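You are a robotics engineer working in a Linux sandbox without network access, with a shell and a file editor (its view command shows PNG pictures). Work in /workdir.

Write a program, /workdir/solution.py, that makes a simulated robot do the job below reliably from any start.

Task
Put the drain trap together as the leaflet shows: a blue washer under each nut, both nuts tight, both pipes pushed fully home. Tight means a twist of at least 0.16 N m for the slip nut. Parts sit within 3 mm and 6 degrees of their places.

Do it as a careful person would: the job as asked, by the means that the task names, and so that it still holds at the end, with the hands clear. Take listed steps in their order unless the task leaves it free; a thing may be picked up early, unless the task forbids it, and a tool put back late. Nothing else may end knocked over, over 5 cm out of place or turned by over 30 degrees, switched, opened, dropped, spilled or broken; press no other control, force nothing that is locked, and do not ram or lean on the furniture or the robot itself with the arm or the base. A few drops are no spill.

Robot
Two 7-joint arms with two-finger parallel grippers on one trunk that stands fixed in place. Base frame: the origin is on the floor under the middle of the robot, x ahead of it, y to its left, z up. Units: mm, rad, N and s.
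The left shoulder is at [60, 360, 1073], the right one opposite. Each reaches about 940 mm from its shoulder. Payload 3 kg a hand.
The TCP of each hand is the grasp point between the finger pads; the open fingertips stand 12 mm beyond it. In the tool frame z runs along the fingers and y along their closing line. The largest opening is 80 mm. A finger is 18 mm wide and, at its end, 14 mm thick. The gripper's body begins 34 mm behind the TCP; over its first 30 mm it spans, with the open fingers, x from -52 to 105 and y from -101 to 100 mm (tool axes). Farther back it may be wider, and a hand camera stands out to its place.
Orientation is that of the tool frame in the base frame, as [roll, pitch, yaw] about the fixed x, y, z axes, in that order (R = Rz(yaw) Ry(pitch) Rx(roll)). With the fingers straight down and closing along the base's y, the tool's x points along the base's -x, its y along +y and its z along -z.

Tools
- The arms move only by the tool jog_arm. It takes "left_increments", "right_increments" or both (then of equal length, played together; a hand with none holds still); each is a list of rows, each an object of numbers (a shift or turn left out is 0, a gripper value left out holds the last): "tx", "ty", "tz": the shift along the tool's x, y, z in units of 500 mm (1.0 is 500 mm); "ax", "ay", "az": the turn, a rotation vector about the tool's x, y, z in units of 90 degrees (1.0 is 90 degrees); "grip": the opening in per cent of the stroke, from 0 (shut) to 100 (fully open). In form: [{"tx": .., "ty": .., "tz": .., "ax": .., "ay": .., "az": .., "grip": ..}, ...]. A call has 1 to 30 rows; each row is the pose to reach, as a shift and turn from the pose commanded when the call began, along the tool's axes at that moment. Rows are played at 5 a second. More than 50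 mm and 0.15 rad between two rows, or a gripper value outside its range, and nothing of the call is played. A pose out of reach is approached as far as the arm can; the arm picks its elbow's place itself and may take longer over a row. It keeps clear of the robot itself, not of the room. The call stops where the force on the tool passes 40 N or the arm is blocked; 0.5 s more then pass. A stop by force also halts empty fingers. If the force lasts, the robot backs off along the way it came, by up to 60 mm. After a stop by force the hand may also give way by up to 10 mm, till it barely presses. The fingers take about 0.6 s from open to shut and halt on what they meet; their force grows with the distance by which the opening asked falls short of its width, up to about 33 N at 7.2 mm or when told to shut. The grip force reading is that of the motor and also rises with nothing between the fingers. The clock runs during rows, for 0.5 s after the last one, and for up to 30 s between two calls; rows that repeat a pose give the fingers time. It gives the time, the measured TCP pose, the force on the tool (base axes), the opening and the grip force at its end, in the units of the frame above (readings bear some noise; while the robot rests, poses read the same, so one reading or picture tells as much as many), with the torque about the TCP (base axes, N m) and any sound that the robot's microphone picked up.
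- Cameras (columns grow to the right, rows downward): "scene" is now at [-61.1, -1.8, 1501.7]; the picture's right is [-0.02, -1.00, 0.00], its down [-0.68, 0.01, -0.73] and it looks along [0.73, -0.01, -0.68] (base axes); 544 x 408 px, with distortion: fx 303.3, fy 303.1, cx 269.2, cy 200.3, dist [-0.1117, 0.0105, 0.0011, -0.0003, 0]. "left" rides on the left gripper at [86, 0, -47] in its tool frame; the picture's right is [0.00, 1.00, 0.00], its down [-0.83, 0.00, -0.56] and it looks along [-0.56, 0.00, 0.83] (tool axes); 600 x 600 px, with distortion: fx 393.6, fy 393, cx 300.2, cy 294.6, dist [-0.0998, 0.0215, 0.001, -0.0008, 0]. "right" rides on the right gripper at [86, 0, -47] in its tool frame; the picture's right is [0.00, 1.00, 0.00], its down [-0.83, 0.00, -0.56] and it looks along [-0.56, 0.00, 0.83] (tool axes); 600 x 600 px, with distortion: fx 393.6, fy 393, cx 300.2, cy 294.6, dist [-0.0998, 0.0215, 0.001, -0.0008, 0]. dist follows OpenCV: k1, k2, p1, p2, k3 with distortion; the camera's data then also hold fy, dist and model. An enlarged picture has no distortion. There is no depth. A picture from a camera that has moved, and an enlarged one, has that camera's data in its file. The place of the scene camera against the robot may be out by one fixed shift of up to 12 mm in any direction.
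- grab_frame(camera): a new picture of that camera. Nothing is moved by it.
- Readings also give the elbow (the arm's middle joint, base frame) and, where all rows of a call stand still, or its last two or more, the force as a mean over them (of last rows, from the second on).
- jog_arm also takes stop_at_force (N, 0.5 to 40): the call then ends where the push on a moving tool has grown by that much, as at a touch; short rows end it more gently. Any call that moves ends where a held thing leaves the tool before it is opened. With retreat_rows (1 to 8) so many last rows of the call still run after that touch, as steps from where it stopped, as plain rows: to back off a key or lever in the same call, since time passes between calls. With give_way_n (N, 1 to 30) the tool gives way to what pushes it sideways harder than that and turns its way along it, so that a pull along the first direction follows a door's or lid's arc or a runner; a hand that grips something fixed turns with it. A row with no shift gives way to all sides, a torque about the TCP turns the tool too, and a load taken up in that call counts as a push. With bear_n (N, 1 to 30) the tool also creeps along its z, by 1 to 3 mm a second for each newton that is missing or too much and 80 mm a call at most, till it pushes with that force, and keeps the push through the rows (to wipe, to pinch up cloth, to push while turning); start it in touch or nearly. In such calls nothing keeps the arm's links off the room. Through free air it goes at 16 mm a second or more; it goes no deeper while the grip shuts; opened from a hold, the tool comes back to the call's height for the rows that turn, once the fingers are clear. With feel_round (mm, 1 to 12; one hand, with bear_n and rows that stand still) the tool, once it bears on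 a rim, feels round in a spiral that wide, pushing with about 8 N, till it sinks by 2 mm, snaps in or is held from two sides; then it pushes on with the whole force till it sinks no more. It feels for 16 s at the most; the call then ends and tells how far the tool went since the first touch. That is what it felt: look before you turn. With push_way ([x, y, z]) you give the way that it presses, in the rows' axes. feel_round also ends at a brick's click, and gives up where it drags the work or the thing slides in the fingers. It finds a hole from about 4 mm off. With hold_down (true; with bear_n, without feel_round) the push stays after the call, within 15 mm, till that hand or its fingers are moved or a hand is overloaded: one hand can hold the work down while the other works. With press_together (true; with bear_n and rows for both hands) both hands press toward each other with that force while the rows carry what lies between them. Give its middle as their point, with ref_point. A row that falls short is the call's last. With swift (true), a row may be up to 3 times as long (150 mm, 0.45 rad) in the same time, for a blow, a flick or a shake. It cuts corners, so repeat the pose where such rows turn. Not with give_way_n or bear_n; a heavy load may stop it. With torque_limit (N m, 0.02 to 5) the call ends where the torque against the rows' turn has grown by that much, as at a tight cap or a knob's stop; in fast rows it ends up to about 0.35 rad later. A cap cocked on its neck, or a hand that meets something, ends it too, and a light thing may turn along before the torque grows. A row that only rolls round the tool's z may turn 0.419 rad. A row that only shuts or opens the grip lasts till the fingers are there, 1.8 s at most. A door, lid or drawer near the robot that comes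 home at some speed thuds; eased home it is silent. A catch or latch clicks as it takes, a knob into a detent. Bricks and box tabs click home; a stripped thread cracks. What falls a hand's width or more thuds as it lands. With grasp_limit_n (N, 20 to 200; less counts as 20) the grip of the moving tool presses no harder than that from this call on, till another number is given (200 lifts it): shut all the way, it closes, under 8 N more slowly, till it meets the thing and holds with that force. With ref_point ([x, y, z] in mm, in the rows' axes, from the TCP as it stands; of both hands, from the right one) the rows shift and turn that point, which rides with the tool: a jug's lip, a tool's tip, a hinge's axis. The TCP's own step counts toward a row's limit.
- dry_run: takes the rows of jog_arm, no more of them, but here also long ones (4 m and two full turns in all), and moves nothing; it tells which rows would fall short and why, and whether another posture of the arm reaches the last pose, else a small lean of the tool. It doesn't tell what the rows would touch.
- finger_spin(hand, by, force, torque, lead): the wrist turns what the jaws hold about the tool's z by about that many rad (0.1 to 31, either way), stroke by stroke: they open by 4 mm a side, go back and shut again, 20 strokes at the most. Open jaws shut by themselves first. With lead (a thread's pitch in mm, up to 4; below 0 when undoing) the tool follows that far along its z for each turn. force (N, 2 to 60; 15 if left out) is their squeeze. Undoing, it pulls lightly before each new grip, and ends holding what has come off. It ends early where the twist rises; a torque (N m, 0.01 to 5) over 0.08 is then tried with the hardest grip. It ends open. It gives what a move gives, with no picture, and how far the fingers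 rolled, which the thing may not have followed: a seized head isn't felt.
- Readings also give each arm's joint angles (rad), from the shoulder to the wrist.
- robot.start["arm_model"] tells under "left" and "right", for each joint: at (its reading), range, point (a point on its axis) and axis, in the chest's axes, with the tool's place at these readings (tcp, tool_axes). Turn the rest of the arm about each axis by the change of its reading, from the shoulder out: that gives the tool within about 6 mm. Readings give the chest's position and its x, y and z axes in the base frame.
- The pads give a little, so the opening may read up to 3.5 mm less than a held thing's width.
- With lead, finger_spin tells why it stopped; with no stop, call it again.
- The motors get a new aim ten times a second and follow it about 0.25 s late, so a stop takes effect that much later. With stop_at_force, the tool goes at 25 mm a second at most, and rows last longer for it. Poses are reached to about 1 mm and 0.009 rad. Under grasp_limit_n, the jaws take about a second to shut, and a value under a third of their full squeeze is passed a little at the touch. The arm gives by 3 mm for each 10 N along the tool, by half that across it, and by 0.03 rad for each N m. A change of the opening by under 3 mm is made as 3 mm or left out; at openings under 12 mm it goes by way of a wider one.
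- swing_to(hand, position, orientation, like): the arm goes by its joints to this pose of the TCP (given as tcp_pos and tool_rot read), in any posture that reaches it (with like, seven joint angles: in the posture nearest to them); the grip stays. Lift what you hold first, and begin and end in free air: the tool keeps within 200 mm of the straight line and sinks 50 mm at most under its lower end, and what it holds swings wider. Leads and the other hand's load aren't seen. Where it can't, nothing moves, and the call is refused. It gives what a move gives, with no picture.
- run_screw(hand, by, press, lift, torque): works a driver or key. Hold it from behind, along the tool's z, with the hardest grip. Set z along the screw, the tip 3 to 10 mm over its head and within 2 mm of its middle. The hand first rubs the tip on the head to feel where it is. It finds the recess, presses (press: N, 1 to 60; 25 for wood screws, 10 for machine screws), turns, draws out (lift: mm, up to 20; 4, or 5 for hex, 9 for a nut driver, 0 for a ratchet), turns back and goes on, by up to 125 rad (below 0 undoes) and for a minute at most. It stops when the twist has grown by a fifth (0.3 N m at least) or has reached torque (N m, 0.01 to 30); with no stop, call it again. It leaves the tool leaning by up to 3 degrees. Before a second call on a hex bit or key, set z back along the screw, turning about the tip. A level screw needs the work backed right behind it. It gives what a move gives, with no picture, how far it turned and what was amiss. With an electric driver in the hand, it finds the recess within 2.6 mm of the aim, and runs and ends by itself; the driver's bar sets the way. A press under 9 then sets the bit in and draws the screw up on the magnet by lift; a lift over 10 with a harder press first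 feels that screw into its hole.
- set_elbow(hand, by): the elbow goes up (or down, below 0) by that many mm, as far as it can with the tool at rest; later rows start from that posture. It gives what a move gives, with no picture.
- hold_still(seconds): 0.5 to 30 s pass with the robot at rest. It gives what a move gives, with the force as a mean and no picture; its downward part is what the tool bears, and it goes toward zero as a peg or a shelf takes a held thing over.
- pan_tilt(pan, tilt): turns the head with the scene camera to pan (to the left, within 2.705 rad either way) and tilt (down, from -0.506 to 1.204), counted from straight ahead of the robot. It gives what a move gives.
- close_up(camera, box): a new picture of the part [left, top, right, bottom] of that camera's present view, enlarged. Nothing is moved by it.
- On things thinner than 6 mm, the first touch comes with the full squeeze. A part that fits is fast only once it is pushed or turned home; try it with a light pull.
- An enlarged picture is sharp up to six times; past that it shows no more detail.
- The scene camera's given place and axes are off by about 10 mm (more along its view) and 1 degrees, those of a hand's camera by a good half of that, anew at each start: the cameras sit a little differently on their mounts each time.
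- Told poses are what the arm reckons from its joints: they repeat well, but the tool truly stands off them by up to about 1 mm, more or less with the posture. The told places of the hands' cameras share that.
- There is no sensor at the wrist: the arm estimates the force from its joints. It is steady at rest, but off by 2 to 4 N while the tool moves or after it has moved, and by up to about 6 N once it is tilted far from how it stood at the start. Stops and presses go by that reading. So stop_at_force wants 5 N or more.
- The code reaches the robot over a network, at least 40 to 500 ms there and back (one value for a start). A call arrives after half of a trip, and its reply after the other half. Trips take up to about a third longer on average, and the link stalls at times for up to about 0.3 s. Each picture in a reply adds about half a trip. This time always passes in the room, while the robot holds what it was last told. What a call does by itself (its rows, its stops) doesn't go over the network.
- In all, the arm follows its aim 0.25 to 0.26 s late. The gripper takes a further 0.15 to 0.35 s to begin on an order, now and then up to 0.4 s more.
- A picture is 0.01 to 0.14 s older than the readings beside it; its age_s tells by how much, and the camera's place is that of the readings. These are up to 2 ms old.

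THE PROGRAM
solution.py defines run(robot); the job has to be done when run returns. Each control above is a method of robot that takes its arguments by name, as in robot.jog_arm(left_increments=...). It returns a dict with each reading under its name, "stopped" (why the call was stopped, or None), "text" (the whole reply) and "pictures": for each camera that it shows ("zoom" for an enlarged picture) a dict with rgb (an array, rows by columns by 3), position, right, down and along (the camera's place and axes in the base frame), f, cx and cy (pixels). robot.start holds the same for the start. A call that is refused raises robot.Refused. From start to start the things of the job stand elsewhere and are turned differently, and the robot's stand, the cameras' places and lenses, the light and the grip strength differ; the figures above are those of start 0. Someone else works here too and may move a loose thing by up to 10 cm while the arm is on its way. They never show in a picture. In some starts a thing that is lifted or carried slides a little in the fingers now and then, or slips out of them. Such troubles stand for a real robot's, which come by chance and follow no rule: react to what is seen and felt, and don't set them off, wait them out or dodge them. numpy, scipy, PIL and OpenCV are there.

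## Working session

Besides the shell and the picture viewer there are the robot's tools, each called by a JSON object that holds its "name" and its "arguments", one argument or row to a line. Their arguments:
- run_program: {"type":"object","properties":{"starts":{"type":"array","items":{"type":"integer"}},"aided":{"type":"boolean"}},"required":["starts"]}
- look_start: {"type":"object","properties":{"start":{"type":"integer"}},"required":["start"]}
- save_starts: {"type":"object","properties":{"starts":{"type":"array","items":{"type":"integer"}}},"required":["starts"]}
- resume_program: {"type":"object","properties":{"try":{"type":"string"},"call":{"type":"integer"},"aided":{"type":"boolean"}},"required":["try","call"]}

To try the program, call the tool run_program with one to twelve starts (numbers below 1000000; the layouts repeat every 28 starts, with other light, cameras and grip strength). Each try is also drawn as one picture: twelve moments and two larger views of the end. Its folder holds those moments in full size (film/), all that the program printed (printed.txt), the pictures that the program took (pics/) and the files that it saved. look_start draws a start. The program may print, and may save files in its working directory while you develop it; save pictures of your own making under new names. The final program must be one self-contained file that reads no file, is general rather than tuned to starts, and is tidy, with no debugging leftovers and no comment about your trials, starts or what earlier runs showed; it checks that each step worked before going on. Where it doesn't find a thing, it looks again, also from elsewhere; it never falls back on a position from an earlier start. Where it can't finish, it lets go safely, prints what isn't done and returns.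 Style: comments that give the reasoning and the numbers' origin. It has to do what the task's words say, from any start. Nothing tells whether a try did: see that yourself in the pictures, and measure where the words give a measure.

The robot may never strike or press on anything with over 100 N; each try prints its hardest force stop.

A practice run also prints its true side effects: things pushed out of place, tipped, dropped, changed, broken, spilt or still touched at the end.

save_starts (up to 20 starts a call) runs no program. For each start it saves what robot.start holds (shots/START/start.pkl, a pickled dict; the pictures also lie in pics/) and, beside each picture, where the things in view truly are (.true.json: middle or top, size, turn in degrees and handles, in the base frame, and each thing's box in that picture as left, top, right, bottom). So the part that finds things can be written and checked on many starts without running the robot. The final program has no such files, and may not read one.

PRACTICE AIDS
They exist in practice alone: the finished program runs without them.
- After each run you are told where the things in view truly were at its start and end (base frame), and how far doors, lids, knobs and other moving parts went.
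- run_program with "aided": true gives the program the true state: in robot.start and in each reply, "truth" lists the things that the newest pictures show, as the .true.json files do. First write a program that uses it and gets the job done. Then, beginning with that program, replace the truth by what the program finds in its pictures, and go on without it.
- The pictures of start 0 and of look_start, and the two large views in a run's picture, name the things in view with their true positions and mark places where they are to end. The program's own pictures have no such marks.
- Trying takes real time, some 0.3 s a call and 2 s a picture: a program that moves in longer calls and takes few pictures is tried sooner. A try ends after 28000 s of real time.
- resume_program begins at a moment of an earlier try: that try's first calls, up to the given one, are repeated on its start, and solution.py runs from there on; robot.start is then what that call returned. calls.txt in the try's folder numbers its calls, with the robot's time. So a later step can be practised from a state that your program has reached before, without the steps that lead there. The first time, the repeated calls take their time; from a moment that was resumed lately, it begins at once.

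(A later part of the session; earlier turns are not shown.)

```bash
cd /workdir/dev && cat p5_plan.py
```

```text
# ---------------------------------------------------------------------------
# The scene as it is believed to be, and planning in it
# ---------------------------------------------------------------------------


class Part:
    def __init__(self, kind, frame):
        self.kind, self.frame = kind, frame

    @property
    def middle(self):
        return carry(self.frame, self.kind.middle)

    @property
    def fallen(self):
        return angle(self.frame[:3, 2], Z) > 40

    def distance(self, points):
        return self.kind.distance(carry(inverse(self.frame), points))

    def solid(self, points):
        return self.kind.solid(carry(inverse(self.frame), points))


def outline(parts, others):
    """The edge model of some parts as one body, in the first one's frame, less what others hide."""
    def model(eye):
        eye, rows = carry(parts[0].frame, eye), []
        for part in parts:
            edges = placed(part.kind.edges(carry(inverse(part.frame), eye)), part.frame)
            for other in others:
                if other is not part and np.linalg.norm(other.middle - part.middle) < 160:
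                    edges = unhidden(edges, eye, other.solid)
            rows.append(edges)
        return placed(np.concatenate(rows), inverse(parts[0].frame))
    return model


# Points on the hand's surface in the tool frame, from the robot's data and from pictures of it.
PAD = np.array([p for p in grid(span(8.8, 0.8), [0], np.arange(-5, 12.1, 0.5)) if abs(p[0]) + p[2] < 18.7])
PAD_MIDDLE = 3.4
FINGER = np.r_[grid([-6.6, 6.6], [0, 14.3], [12]), grid([-8.8, 0, 8.8], [0, 14.3], [-5, 9.5]),
               grid([-11, 0, 11], [26.3], [-21, -30])]
HAND = np.r_[grid([-22, 0, 22], span(100, 20), [-34]), grid([-31, 31], span(100, 20), [-60, -80, -100]),
             grid([75, 105], [-13, 13], [-34, -65]), grid([52], [-13, 13], [-62]),  # the camera and its strut
             grid([-37, -52], [-15, 15], [-35, -72]),
             np.concatenate([r * spokes(16) + z * Z for r, z in ((45, -105), (60, -130), (60, -160))])]
WRIST_RADIUS = 65.0


def finger_points(opening):
    one = FINGER + Y * opening / 2
    return np.r_[one, one * [1, -1, 1]]


def from_hand(points, width):
    """Distance to a hand whose fingers open and shut on a part of that width, in its tool frame."""
    p = np.concatenate([points[..., :1], abs(points[..., 1:2]), points[..., 2:]], -1)
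    return np.minimum.reduce([box_distance(p, (-11, width / 2, -34), (11, width / 2 + 35, 12)),
                              box_distance(p, (-31, -100, -105), (31, 100, -34)),
                              box_distance(p, (-52, -15, -72), (105, 15, -34)),
                              cylinder_distance(p, WRIST_RADIUS, -270, -105)])


class Scene:
    def __init__(self, bench):
        self.bench, self.loose = bench, []
        # Each mouth, with what has been fitted to it so far.
        self.stacks = {which: [Part(MOUTH, bench @ mouth_frame(which))] for which in MOUTH_HEIGHTS}

    @property
    def fitted(self):
        return self.stacks["low"] + self.stacks["high"]

    @property
    def parts(self):
        return self.loose + self.fitted

    def base(self, kind, which):
        """What a part is fitted to. The tailpiece has some play, so for the red washer it counts alone."""
        stack = self.stacks[which]
        return [part for part in stack if part.kind is TAILPIECE] if kind is RED_WASHER else stack

    def seat(self, kind, which):
        """Where a part belongs in the finished trap."""
        if kind is RED_WASHER:
            frames = [part.frame for part in self.base(kind, which)] + [self.seat(TAILPIECE, which)]
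            return frames[0] @ pose((TAILPIECE.height - SPIGOT) * Z)
        depth = {BLUE_WASHER: RECESS, NUT: NUT_SEATS}.get(kind, SOCKET)
        return self.stacks[which][0].frame @ pose(-depth * Z, about(Z, -90))  # the outlet points away

    def under(self, part):
        """What a part lies on at a mouth. It is taken from there as it was put there, with the fingers at the rim."""
        return [other for other in self.fitted if other.distance(part.middle) < 12]

    def free_place(self):
        """A place in the middle of the board's near half, where both hands reach."""
        places = carry(self.bench, grid([-150, -125], span(50, 10), [0]))
        return pose(places[self.distance(places + 10 * Z).argmax()])

    def over_floor(self, points):
        """Distance to what things lie on: table, board and the two pairs of rails."""
        p = carry(inverse(self.bench), points)
        p[..., 1] = abs(p[..., 1])
        return np.minimum.reduce([p[..., 2] + BOARD_THICKNESS, box_distance(p, (-200, -260, -50), (100, 260, 0)),
                                  box_distance(p, (-157, 96, 0), (-93, 124, RAIL_HEIGHT))])

    def from_trap(self, points, spared=()):
        """Distance to the cradle, the two pegs beside it, the bend and what is fitted to it."""
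        p = carry(inverse(self.bench), points)
        found = [box_distance(p, (-34, -82, 0), (34, 82, 64)), box_distance(p, (-25, -82, 0), (25, 82, 80)),
                 cylinder_distance(p - (20, 200, 0), 16, 0, 32), cylinder_distance(p - (20, -160, 0), 16, 0, 32)]
        found += [cylinder_distance(p - mouth_frame(which)[:3, 3], MOUTH.radius, -100, -16) for which in self.stacks]
        return np.minimum.reduce(found + [part.distance(points) for part in self.fitted if part not in spared])

    def distance(self, points, spared=()):
        """Distance to all but the floor. The leaflet stands 130 mm or more behind the bend, leaning back."""
        leaflet = (carry(inverse(self.bench), points) - 130 * X) @ [-0.94, 0, 0.34]
        return np.minimum.reduce([leaflet, self.from_trap(points, spared)]
                                 + [part.distance(points) for part in self.loose if part not in spared])

    def room(self, arm, tools, opening, spared=()):
        """For each pose, how many mm the hand has to spare beyond the doubt in the models.

        The fingers may touch the spared parts, and come right down to the floor.
        """
        def free(points):
            return np.minimum(self.over_floor(points), self.distance(points))

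        fingers, wrists = carry_each(tools, finger_points(opening)), np.array([arm.wrist(tool) for tool in tools])
        floor = self.over_floor(fingers).min(1)
        return np.minimum.reduce([np.where(floor > 0, np.inf, floor), self.distance(fingers, spared).min(1) - 1.5,
                                  free(carry_each(tools, HAND)).min(1) - 3, free(wrists) - WRIST_RADIUS])

    def way(self, arm, end, opening, load=None):
        """The lowest clear way to a pose: up, across and down. load: points of a held part (tool frame)."""
        below = finger_points(opening) if load is None else np.r_[finger_points(opening), load]

        def room(tools):
            tools = [arm.drawn_in(tool) for tool in tools]
            points = carry_each(tools, below)
            return min(self.room(arm, tools, opening).min(), self.distance(points).min(), self.over_floor(points).min())

        def in_the_open(tool):
            """The nearest pose on the same level that has nothing above it; the outlet overhangs."""
            for shift in [0 * X] + [far * way for far in (25, 50, 80, 120) for way in spokes(12)]:
                out = shifted(tool, shift)
                if (arm.reaches(out, 0) or not shift.any()) and room(arm.route([out, shifted(out, 180 * Z)], tool, step=20)) > 2:
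                    return out
            return tool

        first, last = in_the_open(arm.aim), in_the_open(end)
        for level in min(first[2, 3], last[2, 3]) + np.arange(0, 400, 20):
            a, b = (shifted(tool, Z * max(level - tool[2, 3], 0)) for tool in (first, last))
            if room([a] + arm.line(a, b, 12, 5)) > 15:
                tools = arm.route([first, a, b], step=35) + arm.route([last, end], b, step=18)  # arrive slowly
                return [arm.drawn_in(tool) for tool in tools[:-1]] + [end]
        raise Trouble(f"the {arm.hand} hand has no clear way")


PLAY = 8.0    # how much wider than a part the fingers open to let go of it
HOVER = 50.0  # from this far over a grasp, the hand's camera has the part in the middle of its picture


def over(tool, height=HOVER):
    """The pose from which the fingers come down round a part without brushing it."""
    closing = tool[:3, 1]
    return shifted(tool, height * (Z - (Z @ closing) * closing))


def ring_hold(lean, lowest, band):
    """The tool in a ring's frame: the pads end at the height lowest, and meet the band with their middle."""
    axes = attitude(0, lean)
    pad = PAD @ axes.T
    rise = lowest - pad[:, 2].min()
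    meeting = (pad[:, 2] + rise >= band[0]) & (pad[:, 2] + rise <= band[1])
    return pose([-pad[meeting, 0].mean(), 0, rise], axes)


def pipe_hold(point, axes):
    return pose(point - PAD_MIDDLE * axes[:, 2], axes)


def holds(kind):
    """The ways to hold a part, as (the tool in the part's frame, a cost).

    The mouths lie at the limit of an upright hand's reach. Leaning about the
    closing line gains reach and leaves the grip as it is.
    """
    leans = range(-40, 41, 5)
    if kind is BLUE_WASHER:  # it has to stand out under the fingertips to enter its recess
        return [(ring_hold(lean, 1.5, (2, 6)), (lean / 12) ** 2) for lean in leans]
    if kind is RED_WASHER:
        return [(ring_hold(lean, 6, (SPIGOT, 13)), (lean / 15) ** 2) for lean in leans]
    if kind is NUT:  # held high, the hand passes over the other mouth
        return [(ring_hold(lean, lowest, (0, 18)), (lean / 15) ** 2 + lowest / 6)
                for lean in leans for lowest in (4, 7, 10)]
    if kind is TAILPIECE:  # just under the flange; the steep leans are for one that lies
        return [(pipe_hold(85 * Z, attitude(0, lean)), (lean / 25 - 0.6) ** 2) for lean in range(-80, 81, 10)]
    # With the camera low beyond the outlet, it sees the elbow's lower end and the mouth.
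    return [(pipe_hold(np.array([60, 0, ELBOW.level]), about(X, tilt) @ attitude(180, lean)),
             abs(lean - 25) / 10 + abs(tilt) / 15) for lean in (15, 25, 35) for tilt in range(-40, 41, 10)]


def spun(frame):
    return [frame @ pose(axes=about(Z, spin)) for spin in range(0, 360, 10)]


def stances(kind, frame):
    """The poses that count as the same for a part."""
    return spun(frame) if kind.symmetric else [frame]


@functools.cache
def any_holds(kind):
    """Ways to hold a part from all sides, for one that has fallen over."""
    if kind in PIPES.values():
        stations = ([pose(z * Z) for z in (15, 35, 55, 85)] if kind is TAILPIECE else
                    [pose(z * Z) for z in (15, 35, 55)]
                    + [pose(ELBOW.outlet - back * X, about(Y, 90)) for back in (15, 35, 55)])
        found = [frame @ pipe_hold(0 * Z, attitude(0, side * lean)) for station in stations for frame in spun(station)
                 for lean in (50, 70, 90, 110, 130) for side in (1, -1)]
    else:
        found = [frame @ ring_hold(lean, 1, (0, kind.height - SPIGOT * (kind is RED_WASHER and side[2, 2] < 0)))
                 for side in (pose(), kind.swap) for frame in spun(side) for lean in range(-90, 91, 10)]
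    body = np.r_[HAND, finger_points(kind.width + PLAY)]
    return np.array(found)[kind.distance(carry_each(found, body)).min(1) > 2]


def apart(kind, hold, others, room=6):
    """For each of the other holds, whether a second hand can take it while the first one has its hold."""
    body = np.r_[HAND, finger_points(kind.width), finger_points(kind.width + 2 * PLAY)]
    others = inverse(hold) @ np.reshape(others, (-1, 4, 4))
    facing = others[:, 2, 2] < 0.1  # so that each hand backs away from the other
    facing[facing] = np.minimum(*(from_hand(carry_each(frames, body), kind.width).min(1)
                                  for frames in (others[facing], np.linalg.inv(others[facing])))) > room
    return facing


def costs(scene, arm, tools, opening, spared, rise=HOVER):
    """How awkward it is to come down to each of these poses; infinite where it can't be done."""
    result = np.full(len(tools), np.inf)
    near = [i for i, tool in enumerate(tools) if tool[2, 2] < -0.1 and arm.reaches(tool) and arm.reaches(over(tool, rise))]
    if near:
        steps = [over(tools[i], height) for i in near for height in range(0, 160, 25)]
        for i, rooms in zip(near, scene.room(arm, steps, opening, spared).reshape(len(near), -1)):
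            room, roofed = rooms[:3].min(), rooms.min() < 2  # under a roof the hand has to come in from the side
            if room > 0:
                slack = min(arm.slack(tools[i]), arm.slack(over(tools[i], rise)))
                twist = arm.yaw(tools[i]) - arm.bearing(tools[i][:3, 3])
                result[i] = (max(12 - room, 0) / 5) ** 2 + (max(30 - slack, 0) / 15) ** 2 + (twist / 80) ** 2 + 2 * roofed
    return result


def goals(scene, arm, kind, which, hold, rise=40):
    """The spins with which a part so held can be set on its seat, best first, each after its cost."""
    spins, seat = stances(kind, pose()), scene.seat(kind, which)
    each = costs(scene, arm, [seat @ spin @ hold for spin in spins], kind.width + PLAY, scene.stacks[which],
                 ENTRY[kind] + rise)
    return [(each[i], spins[i]) for i in np.argsort(each) if each[i] < np.inf]


def approaches(scene, arm, part, tools):
    """Those of some tool poses in which a part can be grasped, as (cost, the tool, opening)."""
    for opening, extra in ((part.kind.width + 2 * PLAY, 0), (part.kind.width + PLAY, 1)):
        each = costs(scene, arm, tools, opening, [part] + scene.under(part))
        yield from ((each[i] + extra, tools[i], opening) for i in np.flatnonzero(each < np.inf))


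Grasp = collections.namedtuple("Grasp", "cost part arm tool opening goal")


def grasps(scene, arms, parts, which):
    """Grasps that suit both where a part lies and where it goes, best first."""
    kind, found = parts[0].kind, []
    for hold, cost in sorted(holds(kind), key=lambda entry: entry[1]):
        if found and cost > found[0].cost + 1:
            break
        for arm in arms:
            for there, spin in goals(scene, arm, kind, which, hold)[:1]:
                for part in parts:
                    tools = [frame @ hold for frame in stances(kind, part.frame)]
                    found += [Grasp(cost + there + here, part, arm, tool, opening, scene.seat(kind, which) @ spin @ hold)
                              for here, tool, opening in approaches(scene, arm, part, tools)]
        found.sort(key=first_item)
    return found


def fitting_holds(scene, arm, kind, which):
    """The best holds with which an arm can fit a part."""
    found = [(cost + there, hold) for hold, cost in holds(kind) for there, _ in goals(scene, arm, kind, which, hold)[:1]]
    return [spin @ hold for _, hold in sorted(found, key=first_item)[:12] for spin in stances(kind, pose())]


def onward_holds(scene, giver, taker, kind, which):
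    """Holds for a hand that takes a part over, best first, in two lists.

    With those of the first it can fit the part. Those of the second leave the giver a hold with which that can.
    """
    merit = np.zeros(len(any_holds(kind)))
    for rank, hold in enumerate(fitting_holds(scene, giver, kind, which)[:36]):
        merit += apart(kind, hold, any_holds(kind)) / (rank + 1)
    return (np.reshape(fitting_holds(scene, taker, kind, which), (-1, 4, 4)),
            any_holds(kind)[np.argsort(-merit)[:np.count_nonzero(merit)]])


def any_grasps(scene, arms, parts, which):
    """Grasps that merely get a part off the table, best first: upright, and with few hand-overs to follow."""
    kind, found = parts[0].kind, []
    for arm, other in (arms, arms[::-1]):
        best = [Grasp(cost + (angle(tool[:3, 2], -Z) / 25) ** 2 + (10 * tool[2, 1]) ** 2, part, arm, tool, opening, None)
                for part in parts for cost, tool, opening in approaches(scene, arm, part, part.frame @ any_holds(kind))]
        onward = onward_holds(scene, arm, other, kind, which) if best else ()
        for grasp in sorted(best, key=first_item)[:40]:
            once, twice = (apart(kind, inverse(grasp.part.frame) @ grasp.tool, holds).any() for holds in onward)
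            found.append(grasp._replace(cost=grasp.cost + (0 if once else 4 if twice else 10)))
    return sorted(found, key=first_item)


def meetings(scene, giver, held, taker, hold):
    """Poses of a part, over the middle of the board's near half, in which both hands can hold it; best first."""
    place, found = carry(scene.bench, [-155, 0, 240]), []
    facing = bringing(unit(held[:3, 2] - hold[:3, 2]), taker.side * Y)  # each hand stays on its own side
    for degrees in range(0, 360, 20):
        axes = about(Y, degrees) @ facing
        frame = pose(place - axes @ (held[:3, 3] + hold[:3, 3]) / 2, axes)
        tools = {giver: frame @ held, taker: frame @ hold}
        if all(tool[2, 2] < 0.2 and arm.reaches(tool) and scene.room(arm, [tool], STROKE)[0] > 15
               for arm, tool in tools.items()):
            found.append((sum((arm.roll(tool) / 90) ** 2 + tool[2, 2] for arm, tool in tools.items()), frame))
    return [frame for _, frame in sorted(found, key=first_item)]


def strokes(scene, arms, which):
    """Ways to turn a nut, best first: (cost, arm, hold, spin at a stroke's start, degrees in a stroke)."""
    found = []
    for arm in arms:
        for hold, cost in holds(NUT):
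            tools = [frame @ hold for frame in stances(NUT, scene.seat(NUT, which))]
            each = costs(scene, arm, tools, NUT.width + PLAY, scene.stacks[which], NUT_SEATS)
            for steps in (4, 6, 9, 12):
                worst = np.max([np.roll(each, i) for i in range(steps + 1)], 0)
                if worst.min() < np.inf:
                    found.append((cost + worst.min() + 30 / steps, arm, hold, 10 * worst.argmin(), 10 * steps))
    return sorted(found, key=first_item)


def rake_pose(scene, arm, pipe, hold, ring, shift):
    """The best pose of the tool in which a held pipe can draw a ring along by the shift, or None.

    The pipe stands aslant, so that the lowest part of its rim dips into the
    ring's hole until it spans the hole, or nearly its own width.
    """
    chord = np.sqrt(PIPE_END ** 2 - min(ring.kind.bore, PIPE_END - 1.5) ** 2)  # from the pipe's axis
    hole, along, found = ring.middle + Z * ring.kind.height / 2, np.linspace(0, 1, 8)[:, None] * shift, []
    for heading, slant in grid(range(0, 360, 20), (20, 30, 40, 50)):
        axes = about(Z, heading) @ about(Y, slant)
        frames = spun(pose(hole - chord * axes[:, 0], axes))
        each = costs(scene, arm, [frame @ hold for frame in frames], pipe.width, [], 25)
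        for i in np.flatnonzero(each < np.inf):
            tools = [shifted(frames[i] @ hold, step) for step in along]
            skin = carry(frames[i], pipe.skin) + along[:, None]
            room = min(scene.room(arm, tools, pipe.width).min(), scene.distance(skin, [ring]).min())
            if room > 3 and scene.over_floor(skin).min() > 3 and arm.reaches(tools[-1]):
                found.append((each[i] + abs(slant - 30) / 20 + 20 / room, tools[0]))
    return min(found, key=first_item)[1] if found else None
```

```bash
cd /workdir/dev && cat p6_job.py
```

```text
# ---------------------------------------------------------------------------
# The job
# ---------------------------------------------------------------------------

# The leaflet's steps. Of a pair the low mouth goes first, while the hand still clears the high one.
# The elbow turns freely in its mouth, so its direction is checked when all else is done.
STEPS = [("fit", BLUE_WASHER, "low"), ("fit", BLUE_WASHER, "high"),
         ("fit", NUT, "low"), ("tighten", NUT, "low"), ("fit", NUT, "high"), ("tighten", NUT, "high"),
         ("fit", TAILPIECE, "high"), ("fit", ELBOW, "low"), ("fit", RED_WASHER, "high"), ("align", ELBOW, "low")]
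ATTEMPTS = 7
AMPLE = 10.0  # mm of room round the hand; a fitted pipe may lean by half of that
SQUEEZE = 14.0  # mm by which the fingers are told to close past a part: their full force
TOUCH = 7.0  # N: just over the force reading's error in motion
PUSH = 11.0  # N: with the stop's delay about 15, and a pipe begins to slide in the fingers at 25
TWIST = 0.4  # N m: the 0.16 that is asked for, and room for the reading's error of 0.2


class Load:
    """A part in a hand. hold is the tool's pose in the part's frame, home where the part can be put down."""

    def __init__(self, part, arm, home):
        self.part, self.kind, self.arm, self.home = part, part.kind, arm, home
        self.hold = inverse(part.frame) @ arm.tool

    @property
    def skin(self):
        return carry(inverse(self.hold), self.kind.skin)

    @property
    def held(self):
        return abs(self.arm.opening - (self.kind.width - 1.5)) < 3  # the pads give by about 1.5 mm


def level(part):
    """One picture gives a tilt to a degree or two; a part with under five lies flat."""
    axis = part.frame[:3, 2]
    if part.kind.symmetric and abs(axis[2]) > 0.996:
        part.frame = turned(part.frame, bringing(axis, np.sign(axis[2]) * Z), part.middle)


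class Job:
    def __init__(self, robot):
        readings = dict(robot.start)
        self.robot, self.arms = robot, [Arm(robot, readings, hand) for hand in HANDS]
        self.scene, self.load, self.todo = None, None, list(STEPS)
        self.failures = collections.Counter()

    # Getting about

    def other(self, arm):
        return self.arms[arm is self.arms[0]]

    def park(self, arm):
        aside = pose(arm.shoulder + [400, 70 * arm.side, 40], DOWN)
        if gap(arm.aim, aside)[0] > 20:
            arm.move(*self.scene.way(arm, aside, STROKE), opening=STROKE)

    def make_room(self, arm, tool):
        """The other arm steps aside, unless it is two hands' widths away."""
        other = self.other(arm)
        if min(arm.side * (end[1, 3] - other.aim[1, 3]) for end in (arm.aim, tool)) < 390 or self.load:
            self.park(other)

    def can_reach(self, arm, *tools):
        for tool in tools:
            self.make_room(arm, tool)
        return arm.can_follow(*tools)

    def travel(self, arm, tool, opening=None):
        self.make_room(arm, tool)
        skin = self.load.skin if self.load else None
        arm.move(*self.scene.way(arm, tool, max(opening or 0, arm.opening), skin), opening=opening)

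    def rise(self, arm, height=HOVER):
        arm.move(arm.drawn_in(over(arm.aim, height)), step=13)

    # Looking

    def first_look(self):
        """Calibrate the cameras and find the bend, from well above anything on a table."""
        shots = {arm: [(self.robot.start["pictures"][arm.hand], arm.tool, arm.opening)] for arm in self.arms}
        for ahead, aside, yaw in ((620, 230, 15), (700, 330, 50), (620, 170, -10), (740, 400, 80)):
            views = []
            for arm in sorted(self.arms, key=lambda arm: arm.side * arm.aim[1, 3]):
                arm.move(pose([ahead, aside * arm.side, 1140], attitude(-yaw * arm.side)), opening=STROKE)
            for arm in self.arms:
                shots[arm].append((arm.picture(), arm.tool, arm.opening))
                arm.calibrate([picture for picture, _, _ in shots[arm]])
                views += [arm.view(*shot) for shot in shots[arm][1:]]
            bench = find_bench(views) if len(views) > 2 else None
            if bench is not None:
                self.scene = Scene(bench)
                return views
        raise Trouble("the trap bend was not found")

    def survey(self, views=()):
        """Find the parts that are still loose, looking from more and more places until all are found."""
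        views, wanted = list(views), [kind for action, kind, _ in self.todo if action == "fit"]
        places = [(-170, 200, 380, 15), (-30, 290, 340, 70), (-150, 60, 330, 0), (0, 150, 330, 90),
                  (-150, 330, 380, -20), (-300, 200, 380, 0)]
        for ahead, aside, above, yaw in places[bool(views):] if wanted else []:
            for arm in sorted(self.arms, key=lambda arm: -arm.aim[0, 3]):
                place = carry(self.scene.bench, [ahead, aside * arm.side, above])
                self.travel(arm, arm.drawn_in(pose(place, attitude(-yaw * arm.side))), STROKE)
                views.append(arm.look())
            if len(views) > 2:
                self.scene.loose = [Part(*found) for found in find_parts(views, self.scene, wanted)]
                if len(self.scene.loose) == len(wanted):
                    break

    def measure(self, views, parts, doubt, tilt):
        """Refit some parts as one body that may be out by doubt (mm) and tilt (degrees).

        Returns the share of its outline that is seen, or 0 if it isn't there.
        """
        kind, before = parts[0].kind, parts[0].frame
        model = outline(parts, self.scene.parts + ([self.load.part] if self.load else []))
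        frame = search(views[-1], model, [before], grid(span(doubt, 1), span(doubt, 1), span(2, 2)), 3.0)
        loose = 3 * [min(doubt, 2)] + [tilt, tilt, 0 if kind.symmetric else tilt]
        frame, share = fit(views, model, frame, loose, pivot=kind.middle)
        if share < CONFIRMED:
            return 0
        for part in parts:
            part.frame = frame @ inverse(before) @ part.frame
        return share

    def check_ends(self, view, part, share):
        """From afar, a part that has fallen over can be taken the wrong way round."""
        frame, part.frame = part.frame, part.frame @ part.kind.swap
        if self.measure([view], [part], 6, 4) > share + 0.02:
            raise Askew(f"the {part.kind.name} lies the other way round")
        part.frame = frame

    def look_at_load(self):
        """Measure the hold anew: a part can slide between the pads, and turn about their closing line."""
        load, kind = self.load, self.load.kind
        view, tool = load.arm.look(), load.arm.tool
        if not load.held:
            raise Trouble(f"the {kind.name} is not in the fingers")
        load.part.frame = before = tool @ inverse(load.hold)
        model, loose = outline([load.part], self.scene.parts), [2, 2, 2, 4, 4, 0 if kind.symmetric else 4]
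        frames = [turned(before, about(tool[:3, 1], degrees), tool[:3, 3]) for degrees in span(24, 3)]
        slid = search(view, model, frames, grid(span(12, 1), [0], span(12, 1)) @ tool[:3, :3].T, 3.0)
        frame, share = max((fit([view], model, first, loose, pivot=load.hold[:3, 3]) for first in (before, slid)),
                           key=lambda entry: entry[1])
        if share < 0.7 * CONFIRMED:
            raise Trouble(f"the {kind.name} is not seen in the fingers")
        load.part.frame, load.hold = frame, inverse(frame) @ tool
        return view

    def look_at_elbow(self, arm, elbow):
        """Let go in its mouth, the elbow tips toward its outlet by up to 4 degrees, and it turns freely."""
        view, seat, rim = arm.look(), self.scene.seat(ELBOW, "low"), SOCKET * Z
        frames = [seat @ turned(pose(), about(Z, self.swing(elbow) + more) @ about(Y, tip), rim)
                  for more in span(30, 1) for tip in (1, 3.5)]
        elbow.frame = search(view, outline([elbow], self.scene.parts), frames, grid(*3 * [span(1.5, 1.5)]), 3.0)
        return self.measure([view], [elbow], 1, 3)

    def swing(self, elbow):
        """By how many degrees the outlet points aside."""
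        outlet = (inverse(self.scene.seat(ELBOW, "low")) @ elbow.frame)[:3, 0]
        return np.degrees(np.arctan2(outlet[1], outlet[0]))

    def seated(self, part, which):
        """Whether a part sits as it should when let go: a nut on top of its thread, the others home."""
        off, pipe = inverse(self.scene.seat(part.kind, which)) @ part.frame, part.kind in PIPES.values()
        aside = np.hypot(*carry(off, SOCKET * Z * pipe)[:2])
        above = off[2, 3] - (NUT_SEATS - NUT_RESTS) * (part.kind is NUT)
        # The pipes lean by up to 4 degrees in their mouths. A washer that hangs on its rim leans by nearly 4.
        return angle(off[:3, 2], Z) < (7 if pipe else 2.5) and aside < 3 and -5 < above < 2.5

    # Handling

    def take(self, parts, which):
        """Get the handiest of some like parts into a hand, with a hold that suits the mouth."""
        kind = parts[0].kind
        for part in parts:
            level(part)
        for plan in (grasps, any_grasps):
            for grasp in plan(self.scene, self.arms, parts, which)[:40]:
                onward = [] if grasp.goal is None else [shifted(grasp.goal, (ENTRY[kind] + 20) * Z), grasp.goal]
                if self.can_reach(grasp.arm, over(grasp.tool), grasp.tool, over(grasp.tool), *onward):
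                    self.pick(grasp.part, grasp.arm, grasp.tool, grasp.opening)
                    if onward or any(self.hand_over(which) for _ in range(3)):
                        return
                    raise Trouble(f"the {kind.name} could not be brought into a fitting hold")
        raise Trouble(f"no grasp reaches the {kind.name}")

    def pick(self, part, arm, tool, opening):
        kind, hold = part.kind, inverse(part.frame) @ tool
        self.travel(arm, over(tool), opening)
        for height in (20, None):
            view = arm.look()
            share = self.measure([view], [part], 6, 4)
            if height and part.fallen:
                self.check_ends(view, part, share)
            if not share:
                raise Trouble(f"the {kind.name} is no longer where it was seen")
            level(part)
            if height:
                arm.move(over(part.frame @ hold, height), step=10)
        tool = part.frame @ hold
        for _ in range(16):  # on the trap, the fingers have to shut above what the part lies on
            if self.scene.from_trap(carry(tool, finger_points(kind.width - 2))).min() < 1:
                tool = shifted(tool, Z / 4)
        if arm.feel(tool, TOUCH, 5) and gap(arm.tool, tool)[0] > 3:
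            raise Trouble(f"the fingers met something beside the {kind.name}")
        arm.grip(kind.width - SQUEEZE)
        self.load = Load(part, arm, self.scene.free_place() if part.fallen else part.frame)
        if not self.load.held:
            raise Trouble(f"the fingers did not close on the {kind.name}")
        self.scene.loose.remove(part)
        self.rise(arm)
        self.look_at_load()

    def hand_over(self, which):
        """Pass the load to the other hand. True if that one can then fit it."""
        load, kind, giver = self.load, self.load.kind, self.load.arm
        taker, opening, behind = self.other(giver), kind.width + 2 * PLAY, pose(-130 * Z)
        self.park(taker)
        plans = ((frame, hold, fitting)
                 for holds, fitting in zip(onward_holds(self.scene, giver, taker, kind, which), (True, False))
                 for hold in holds[apart(kind, load.hold, holds)][:24]
                 for frame in meetings(self.scene, giver, load.hold, taker, hold)[:6])
        for frame, hold, fitting in plans:
            if giver.can_follow(frame @ load.hold) and taker.can_follow(frame @ hold @ behind, frame @ hold):
                break
        else:
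            raise Trouble(f"the other hand can't take the {kind.name} over")
        self.travel(giver, frame @ load.hold)
        try:
            taker.move(*self.scene.way(taker, frame @ hold @ behind, STROKE), opening=opening)
            self.look_at_load()
            if not apart(kind, load.hold, hold, 2)[0]:
                raise Trouble(f"the {kind.name} has slid too far to be handed over")
            taker.move(load.part.frame @ hold @ pose(-40 * Z), step=18)
            if taker.feel(load.part.frame @ hold, PUSH, 5):
                raise Trouble(f"the second hand met something beside the {kind.name}")
            taker.grip(kind.width - SQUEEZE)
            taken = Load(load.part, taker, self.scene.free_place())
            if not taken.held:
                raise Trouble(f"the second hand did not close on the {kind.name}")
            self.load = taken
        finally:
            spare = self.other(self.load.arm)
            spare.grip(opening)
            spare.move(spare.aim @ behind, step=18)
        self.look_at_load()
        return fitting

    def release(self):
        load, self.load = self.load, None
        load.part.frame = load.arm.tool @ inverse(load.hold)
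        self.scene.loose.append(load.part)
        for opening in np.minimum(load.kind.width + PLAY * np.array([4, 3, 2, 1]), STROKE):  # a flange may catch
            if self.scene.room(load.arm, [over(load.arm.aim, 3)], opening, [load.part])[0] > 0:
                break
        load.arm.grip(opening)
        self.rise(load.arm)

    def put_back(self):
        """Set the load down at its home or, if the hold doesn't allow that, as flat as it can on a free place."""
        load, arm, scene = self.load, self.load.arm, self.scene
        tools = [frame @ load.hold for frame in stances(load.kind, load.home)]
        each = costs(scene, arm, tools, load.kind.width + PLAY, scene.fitted)
        tool = tools[each.argmin()]
        if each.min() == np.inf:
            tools = [pose(axes=attitude(0, lean)) for lean in (0, 15, -20, -40)]
            tool = min(tools, key=lambda tool: np.ptp(carry(tool, load.skin)[:, 2]))
            lowest = carry(tool, np.r_[load.skin, FINGER, HAND + 5 * Z])[:, 2].min()
            tool = shifted(tool, scene.free_place()[:3, 3] - lowest * Z)
        self.travel(arm, over(tool))
        arm.feel(shifted(tool, -2 * Z), TOUCH)
        self.release()

    def let_go(self):
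        """Whatever went wrong, end with both hands empty and off the work."""
        if self.load and self.load.held:
            self.rise(self.load.arm)
            self.put_back()
        self.load = None
        for arm in self.arms:
            if arm.aim[2, 3] < self.scene.bench[2, 3] + 300:
                arm.grip(min(arm.opening + 10, STROKE))
                self.rise(arm)

    def lower(self, which):
        """Bring the load over its mouth, line the two up in the same pictures, and lower it until it stops."""
        load, kind, arm, scene = self.load, self.load.kind, self.load.arm, self.scene

        def tool(height):
            return shifted(scene.seat(kind, which), height * Z) @ spin @ load.hold

        def height(points):
            return (carry(arm.tool, points)[..., 2] - scene.seat(kind, which)[2, 3]).min()

        for _, spin in goals(scene, arm, kind, which, load.hold, 4):
            if self.can_reach(arm, arm.drawn_in(tool(ENTRY[kind] + 40)), tool(0)):
                break
        else:
            raise Trouble(f"the {kind.name} can't be fitted the way it is held")
        self.travel(arm, arm.drawn_in(tool(ENTRY[kind] + 40)))
        doubts = 0
        for then in (20, 4):
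            view, base = self.look_at_load(), scene.base(kind, which)
            if view.shows(view.project(carry(base[-1].frame, base[-1].kind.skin[-12:]))).mean() > 0.5:
                doubts += not self.measure([view], base, 5, 2 * (kind is RED_WASHER))
            if doubts == 2:
                raise Trouble(f"the {which} mouth does not look as it should")
            arm.move(arm.drawn_in(tool(ENTRY[kind] + then)), step=10)
        for nudge in [0 * X] + list(1.2 * spokes(5)[[0, 2, 4, 1, 3]]):
            self.look_at_load()
            arm.move(shifted(tool(ENTRY[kind] + 2), nudge), step=5)
            arm.feel(shifted(tool(-18), nudge), PUSH if kind in PIPES.values() else TOUCH, 2)
            left = height(inverse(load.hold)[:3, 3])
            if kind in (BLUE_WASHER, RED_WASHER):  # the fingertips stop on the rim, and it drops the rest of the way
                left = min(left, height(finger_points(arm.opening)) - ENTRY[kind])
            if left < 2 + (NUT_SEATS - NUT_RESTS) * (kind is NUT):
                return
            arm.move(shifted(arm.aim, Z * (ENTRY[kind] + 5 - height(inverse(load.hold)[:3, 3]))), step=8)
        raise Trouble(f"the {kind.name} does not go down at the {which} mouth")

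    # Parts behind the bend, where no hand can get at them

    def when_due(self, ring):
        """The scene around a ring when its turn comes: the red washer's comes when both pipes are in."""
        scene = copy.copy(self.scene)
        scene.loose = [part for part in scene.loose if part is not ring]
        if ring.kind is RED_WASHER:
            scene.loose, scene.stacks = [], {which: scene.stacks[which] + [Part(kind, scene.seat(kind, which))]
                                             for which, kind in PIPES.items()}
        elif self.load:  # a borrowed pipe goes back to its place
            scene.loose.append(Part(self.load.kind, self.load.home))
        return scene

    def reachable(self, ring, which, spare, shift=0):
        """Whether a hand will get at a ring, so shifted, with some mm to spare."""
        level(ring)
        scene, there = self.when_due(ring), Part(ring.kind, shifted(ring.frame, shift))
        plan = any_grasps if ring.fallen else grasps
        return any(scene.room(grasp.arm, [grasp.tool, over(grasp.tool)], grasp.opening, scene.under(there)).min() > spare
                   for grasp in plan(scene, self.arms, [there], which))

    def plan_rake(self, ring, which):
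        """The shortest clear pull after which the ring can be grasped, and the tool's pose for it."""
        load, skin = self.load, carry(ring.frame, ring.kind.skin)
        shifts = grid([0, -25, -60], load.arm.side * np.arange(0, 250, 30), [0]) @ self.scene.bench[:3, :3].T
        for shift in sorted(shifts, key=np.linalg.norm)[1:]:
            pull = shift + 15 * unit(shift)  # the ring trails the pipe
            if (self.scene.distance(skin + np.linspace(0.1, 1, 15)[:, None, None] * pull, [ring]).min() > 3
                    and self.reachable(ring, which, AMPLE, shift)):
                tool = rake_pose(self.scene, load.arm, load.kind, load.hold, ring, pull)
                if tool is not None and load.arm.can_follow(over(tool, 25), tool, shifted(tool, pull)):
                    return tool, pull
        return None, None

    def rake(self, ring, which):
        """Draw a ring into reach with the pipe that is in the hand."""
        load, arm = self.load, self.load.arm
        for _ in range(3):
            tool, shift = (None, None) if self.reachable(ring, which, AMPLE - 2) else self.plan_rake(ring, which)
            if tool is None:
                return
            pipe = shifted(tool @ inverse(load.hold), -ring.middle)
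            self.travel(arm, shifted(tool, 25 * Z))
            self.measure([self.look_at_load()], [ring], 6, 0)
            tool = shifted(pipe, ring.middle) @ load.hold
            arm.move(shifted(tool, 10 * Z), step=8)
            arm.feel(shifted(tool, -Z), TOUCH, 2)
            start = arm.aim
            arm.feel(shifted(start, shift), PUSH, 5)
            along = np.linspace(0, 1.1, 80)[:, None] * (arm.aim - start)[:3, 3]
            arm.move(shifted(arm.aim, 30 * Z), step=10)
            view = self.look_at_load()
            shifts = (along[:, None] + span(9, 1.5)[:, None] * np.cross(Z, unit(shift))).reshape(-1, 3)
            before, ring.frame = ring.frame, search(view, ring.kind.edges, [ring.frame], shifts, 3.0)
            if not self.measure([view], [ring], 3, 0):
                ring.frame = before

    # The steps

    def fit(self, kind, which):
        scene = self.scene
        parts = [part for part in scene.loose if part.kind is kind]
        if not parts:
            raise Trouble(f"no {kind.name} was found")
        parts = [part for part in parts if scene.base(kind, which)[-1].distance(part.middle) < 25] or parts
        part = next((part for part in parts if self.seated(part, which)), None)
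        if part is None:
            if kind not in PIPES.values() and not any(self.reachable(part, which, 0) for part in parts):
                self.fetch(parts[0], which)
            self.take(parts, which)
            for ring in list(scene.loose):
                if kind in PIPES.values() and ring.kind is RED_WASHER:
                    self.rake(ring, "high")
            part = self.insert(which)
        if kind in (BLUE_WASHER, NUT):
            part.frame = shifted(scene.seat(kind, which), Z * (NUT_SEATS - NUT_RESTS) * (kind is NUT))
        scene.loose.remove(part)
        scene.stacks[which].append(part)

    def insert(self, which):
        part, kind, arm = self.load.part, self.load.kind, self.load.arm
        self.lower(which)
        self.release()
        if not (self.look_at_elbow(arm, part) if kind is ELBOW else self.measure([arm.look()], [part], 3, 4)):
            raise Trouble(f"the {kind.name} did not stay at the {which} mouth")
        if not self.seated(part, which):
            raise Askew(f"the {kind.name} does not sit right at the {which} mouth")
        return part

    def fetch(self, ring, which):
        """Borrow the pipe on the ring's side of the bend to rake it out."""
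        scene = self.scene
        side = "high" if carry(inverse(scene.bench), ring.middle)[1] > MOUTH_SPACING / 4 else "low"
        step = ("fit", PIPES[side], side)
        fitted = step not in self.todo
        if fitted:  # it has to come out again for that
            self.todo.insert(0, step)
            scene.loose.append(scene.stacks[side].pop())
        pipes = [part for part in scene.loose if part.kind is PIPES[side]]
        if pipes:
            self.take(pipes, side)
            self.rake(ring, which)
            if fitted:
                self.insert(side)
                raise Askew(f"the {ring.kind.name} had to be fetched with the {PIPES[side].name}")
            self.put_back()

    def tighten(self, kind, which):
        """Screw the nut down stroke by stroke, until two fresh grips in a row stall at the twist."""
        scene, nut, travel = self.scene, self.scene.stacks[which][-1], NUT_SEATS - NUT_RESTS

        def tool(spin, height):
            return scene.seat(kind, which) @ pose(height * Z, about(Z, first - spin)) @ hold

        def arc(start, end, pace):
            return [tool(*at) for at in np.linspace(start, end, int(abs(end[0] - start[0]) / pace) + 2)[1:]]

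        for _, arm, hold, first, most in strokes(scene, self.arms, which)[:25]:
            if self.can_reach(arm, over(tool(0, travel)), *arc((0, travel), (most, 0), 20)):
                break
        else:
            raise Trouble(f"no hand can turn the nut at the {which} mouth")
        height = (nut.frame - scene.seat(kind, which))[2, 3]
        self.travel(arm, over(tool(0, height)), kind.width + PLAY)
        for then in (20, 12):
            if not self.measure([arm.look()], scene.stacks[which], 4, 0):
                raise Trouble(f"the nut is not seen on the {which} mouth")
            arm.move(over(tool(0, height), then), step=10)
        arm.feel(tool(0, height), TOUCH, 5)
        fall, spin, stalls = travel / (360 * NUT_TURNS), 0, 0
        left = height / fall
        while stalls < 2 and left > -540:
            # The twist rises within the thread's last 15 degrees; from there on it goes slowly, not to overshoot.
            sweep, pace = (min(most, left - 20), 7.5) if left > 35 else (min(most, 50), 2)
            back = arc((spin, height), (0, height - 0.5), 20)  # that half millimetre presses it onto the thread
            arm.play(arm.rows([arm.aim] + back, kind.width + PLAY) + arm.rows(back[-1:]) + arm.rows(back[-1:], 0),
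                     swift=True)
            if abs(arm.opening - kind.width) > 4:
                raise Trouble(f"the fingers did not close on the nut at the {which} mouth")
            turn = arc((0, height - 0.5), (sweep, max(left - sweep, 0) * fall - 0.5), pace)
            stopped = arm.play(arm.rows(turn), torque_limit=TWIST)
            spin = gap(arm.tool, back[-1])[1]
            stalls = stalls + 1 if stopped and spin < 15 else 0  # the bend's play and the pads' give make up 8
            left -= spin
            height = max(left, 0) * fall
            nut.frame = shifted(scene.seat(kind, which), height * Z)
        arm.grip(kind.width + PLAY)
        self.rise(arm)
        self.measure([arm.look()], [nut], 2, 3)
        height = (nut.frame - scene.seat(kind, which))[2, 3]
        nut.frame = shifted(scene.seat(kind, which), Z * np.clip(height, 0, travel) * (height > 2.5))
        if stalls < 2 or height > 2.5:
            raise Trouble(f"the nut at the {which} mouth is not down and tight")

    def align(self, kind, which):
        """See that the outlet points straight away from the bend, and turn the elbow if it doesn't."""
        scene, elbow = self.scene, self.scene.stacks[which][-1]
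        opening = kind.width + 3 * PLAY
        ways = [(cost + costs(scene, arm, [elbow.frame @ hold], opening, [elbow])[0], arm, hold)
                for arm in self.arms for hold, cost in holds(kind)]
        cost, arm, hold = min(ways, key=first_item)
        if cost == np.inf:
            raise Trouble("no hand can turn the elbow")
        self.travel(arm, over(elbow.frame @ hold), opening)
        for _ in range(4):
            if not self.look_at_elbow(arm, elbow):
                raise Trouble("the elbow is not seen in its mouth")
            swing = self.swing(elbow)
            if abs(swing) < 1.2:  # the outlet's end is then within 2 mm of its place
                return
            arm.move(over(elbow.frame @ hold, 30), step=10)
            arm.feel(elbow.frame @ hold, TOUCH, 5)
            arm.grip(kind.width - 4)
            elbow.frame = turned(elbow.frame, about(Z, -swing), scene.seat(kind, which)[:3, 3])
            arm.move(elbow.frame @ hold, step=3)
            arm.grip(opening)
            self.rise(arm)
        raise Trouble("the elbow does not stay in line")

    def attempt(self):
        """Do the next step. After a trouble the hands let go and all loose parts are looked for anew."""
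        lost = False
        while self.failures[self.todo[0]] < ATTEMPTS:
            action, kind, which = step = self.todo[0]
            try:
                if lost:
                    self.let_go()
                    self.survey()
                getattr(self, action)(kind, which)
                return self.todo.remove(step)
            except (Trouble, self.robot.Refused) as trouble:
                print(trouble)
                self.failures[step] += 1
                lost = not isinstance(trouble, Askew)
        raise Trouble(f"{ATTEMPTS} attempts failed")

    def run(self):
        try:
            self.survey(self.first_look())
            while self.todo:
                self.attempt()
        except (Trouble, self.robot.Refused) as trouble:
            print(f"Giving up: {trouble}")
        try:
            if self.scene:
                self.let_go()
                for arm in self.arms:
                    self.park(arm)
        except (Trouble, self.robot.Refused) as trouble:
            print(f"The hands may not be clear: {trouble}")
        for action, kind, which in self.todo:
            print(f"Not done: {action} the {kind.name} at the {which} mouth")
        if not self.todo:
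            print("The trap is together.")


def run(robot):
    Job(robot).run()
```

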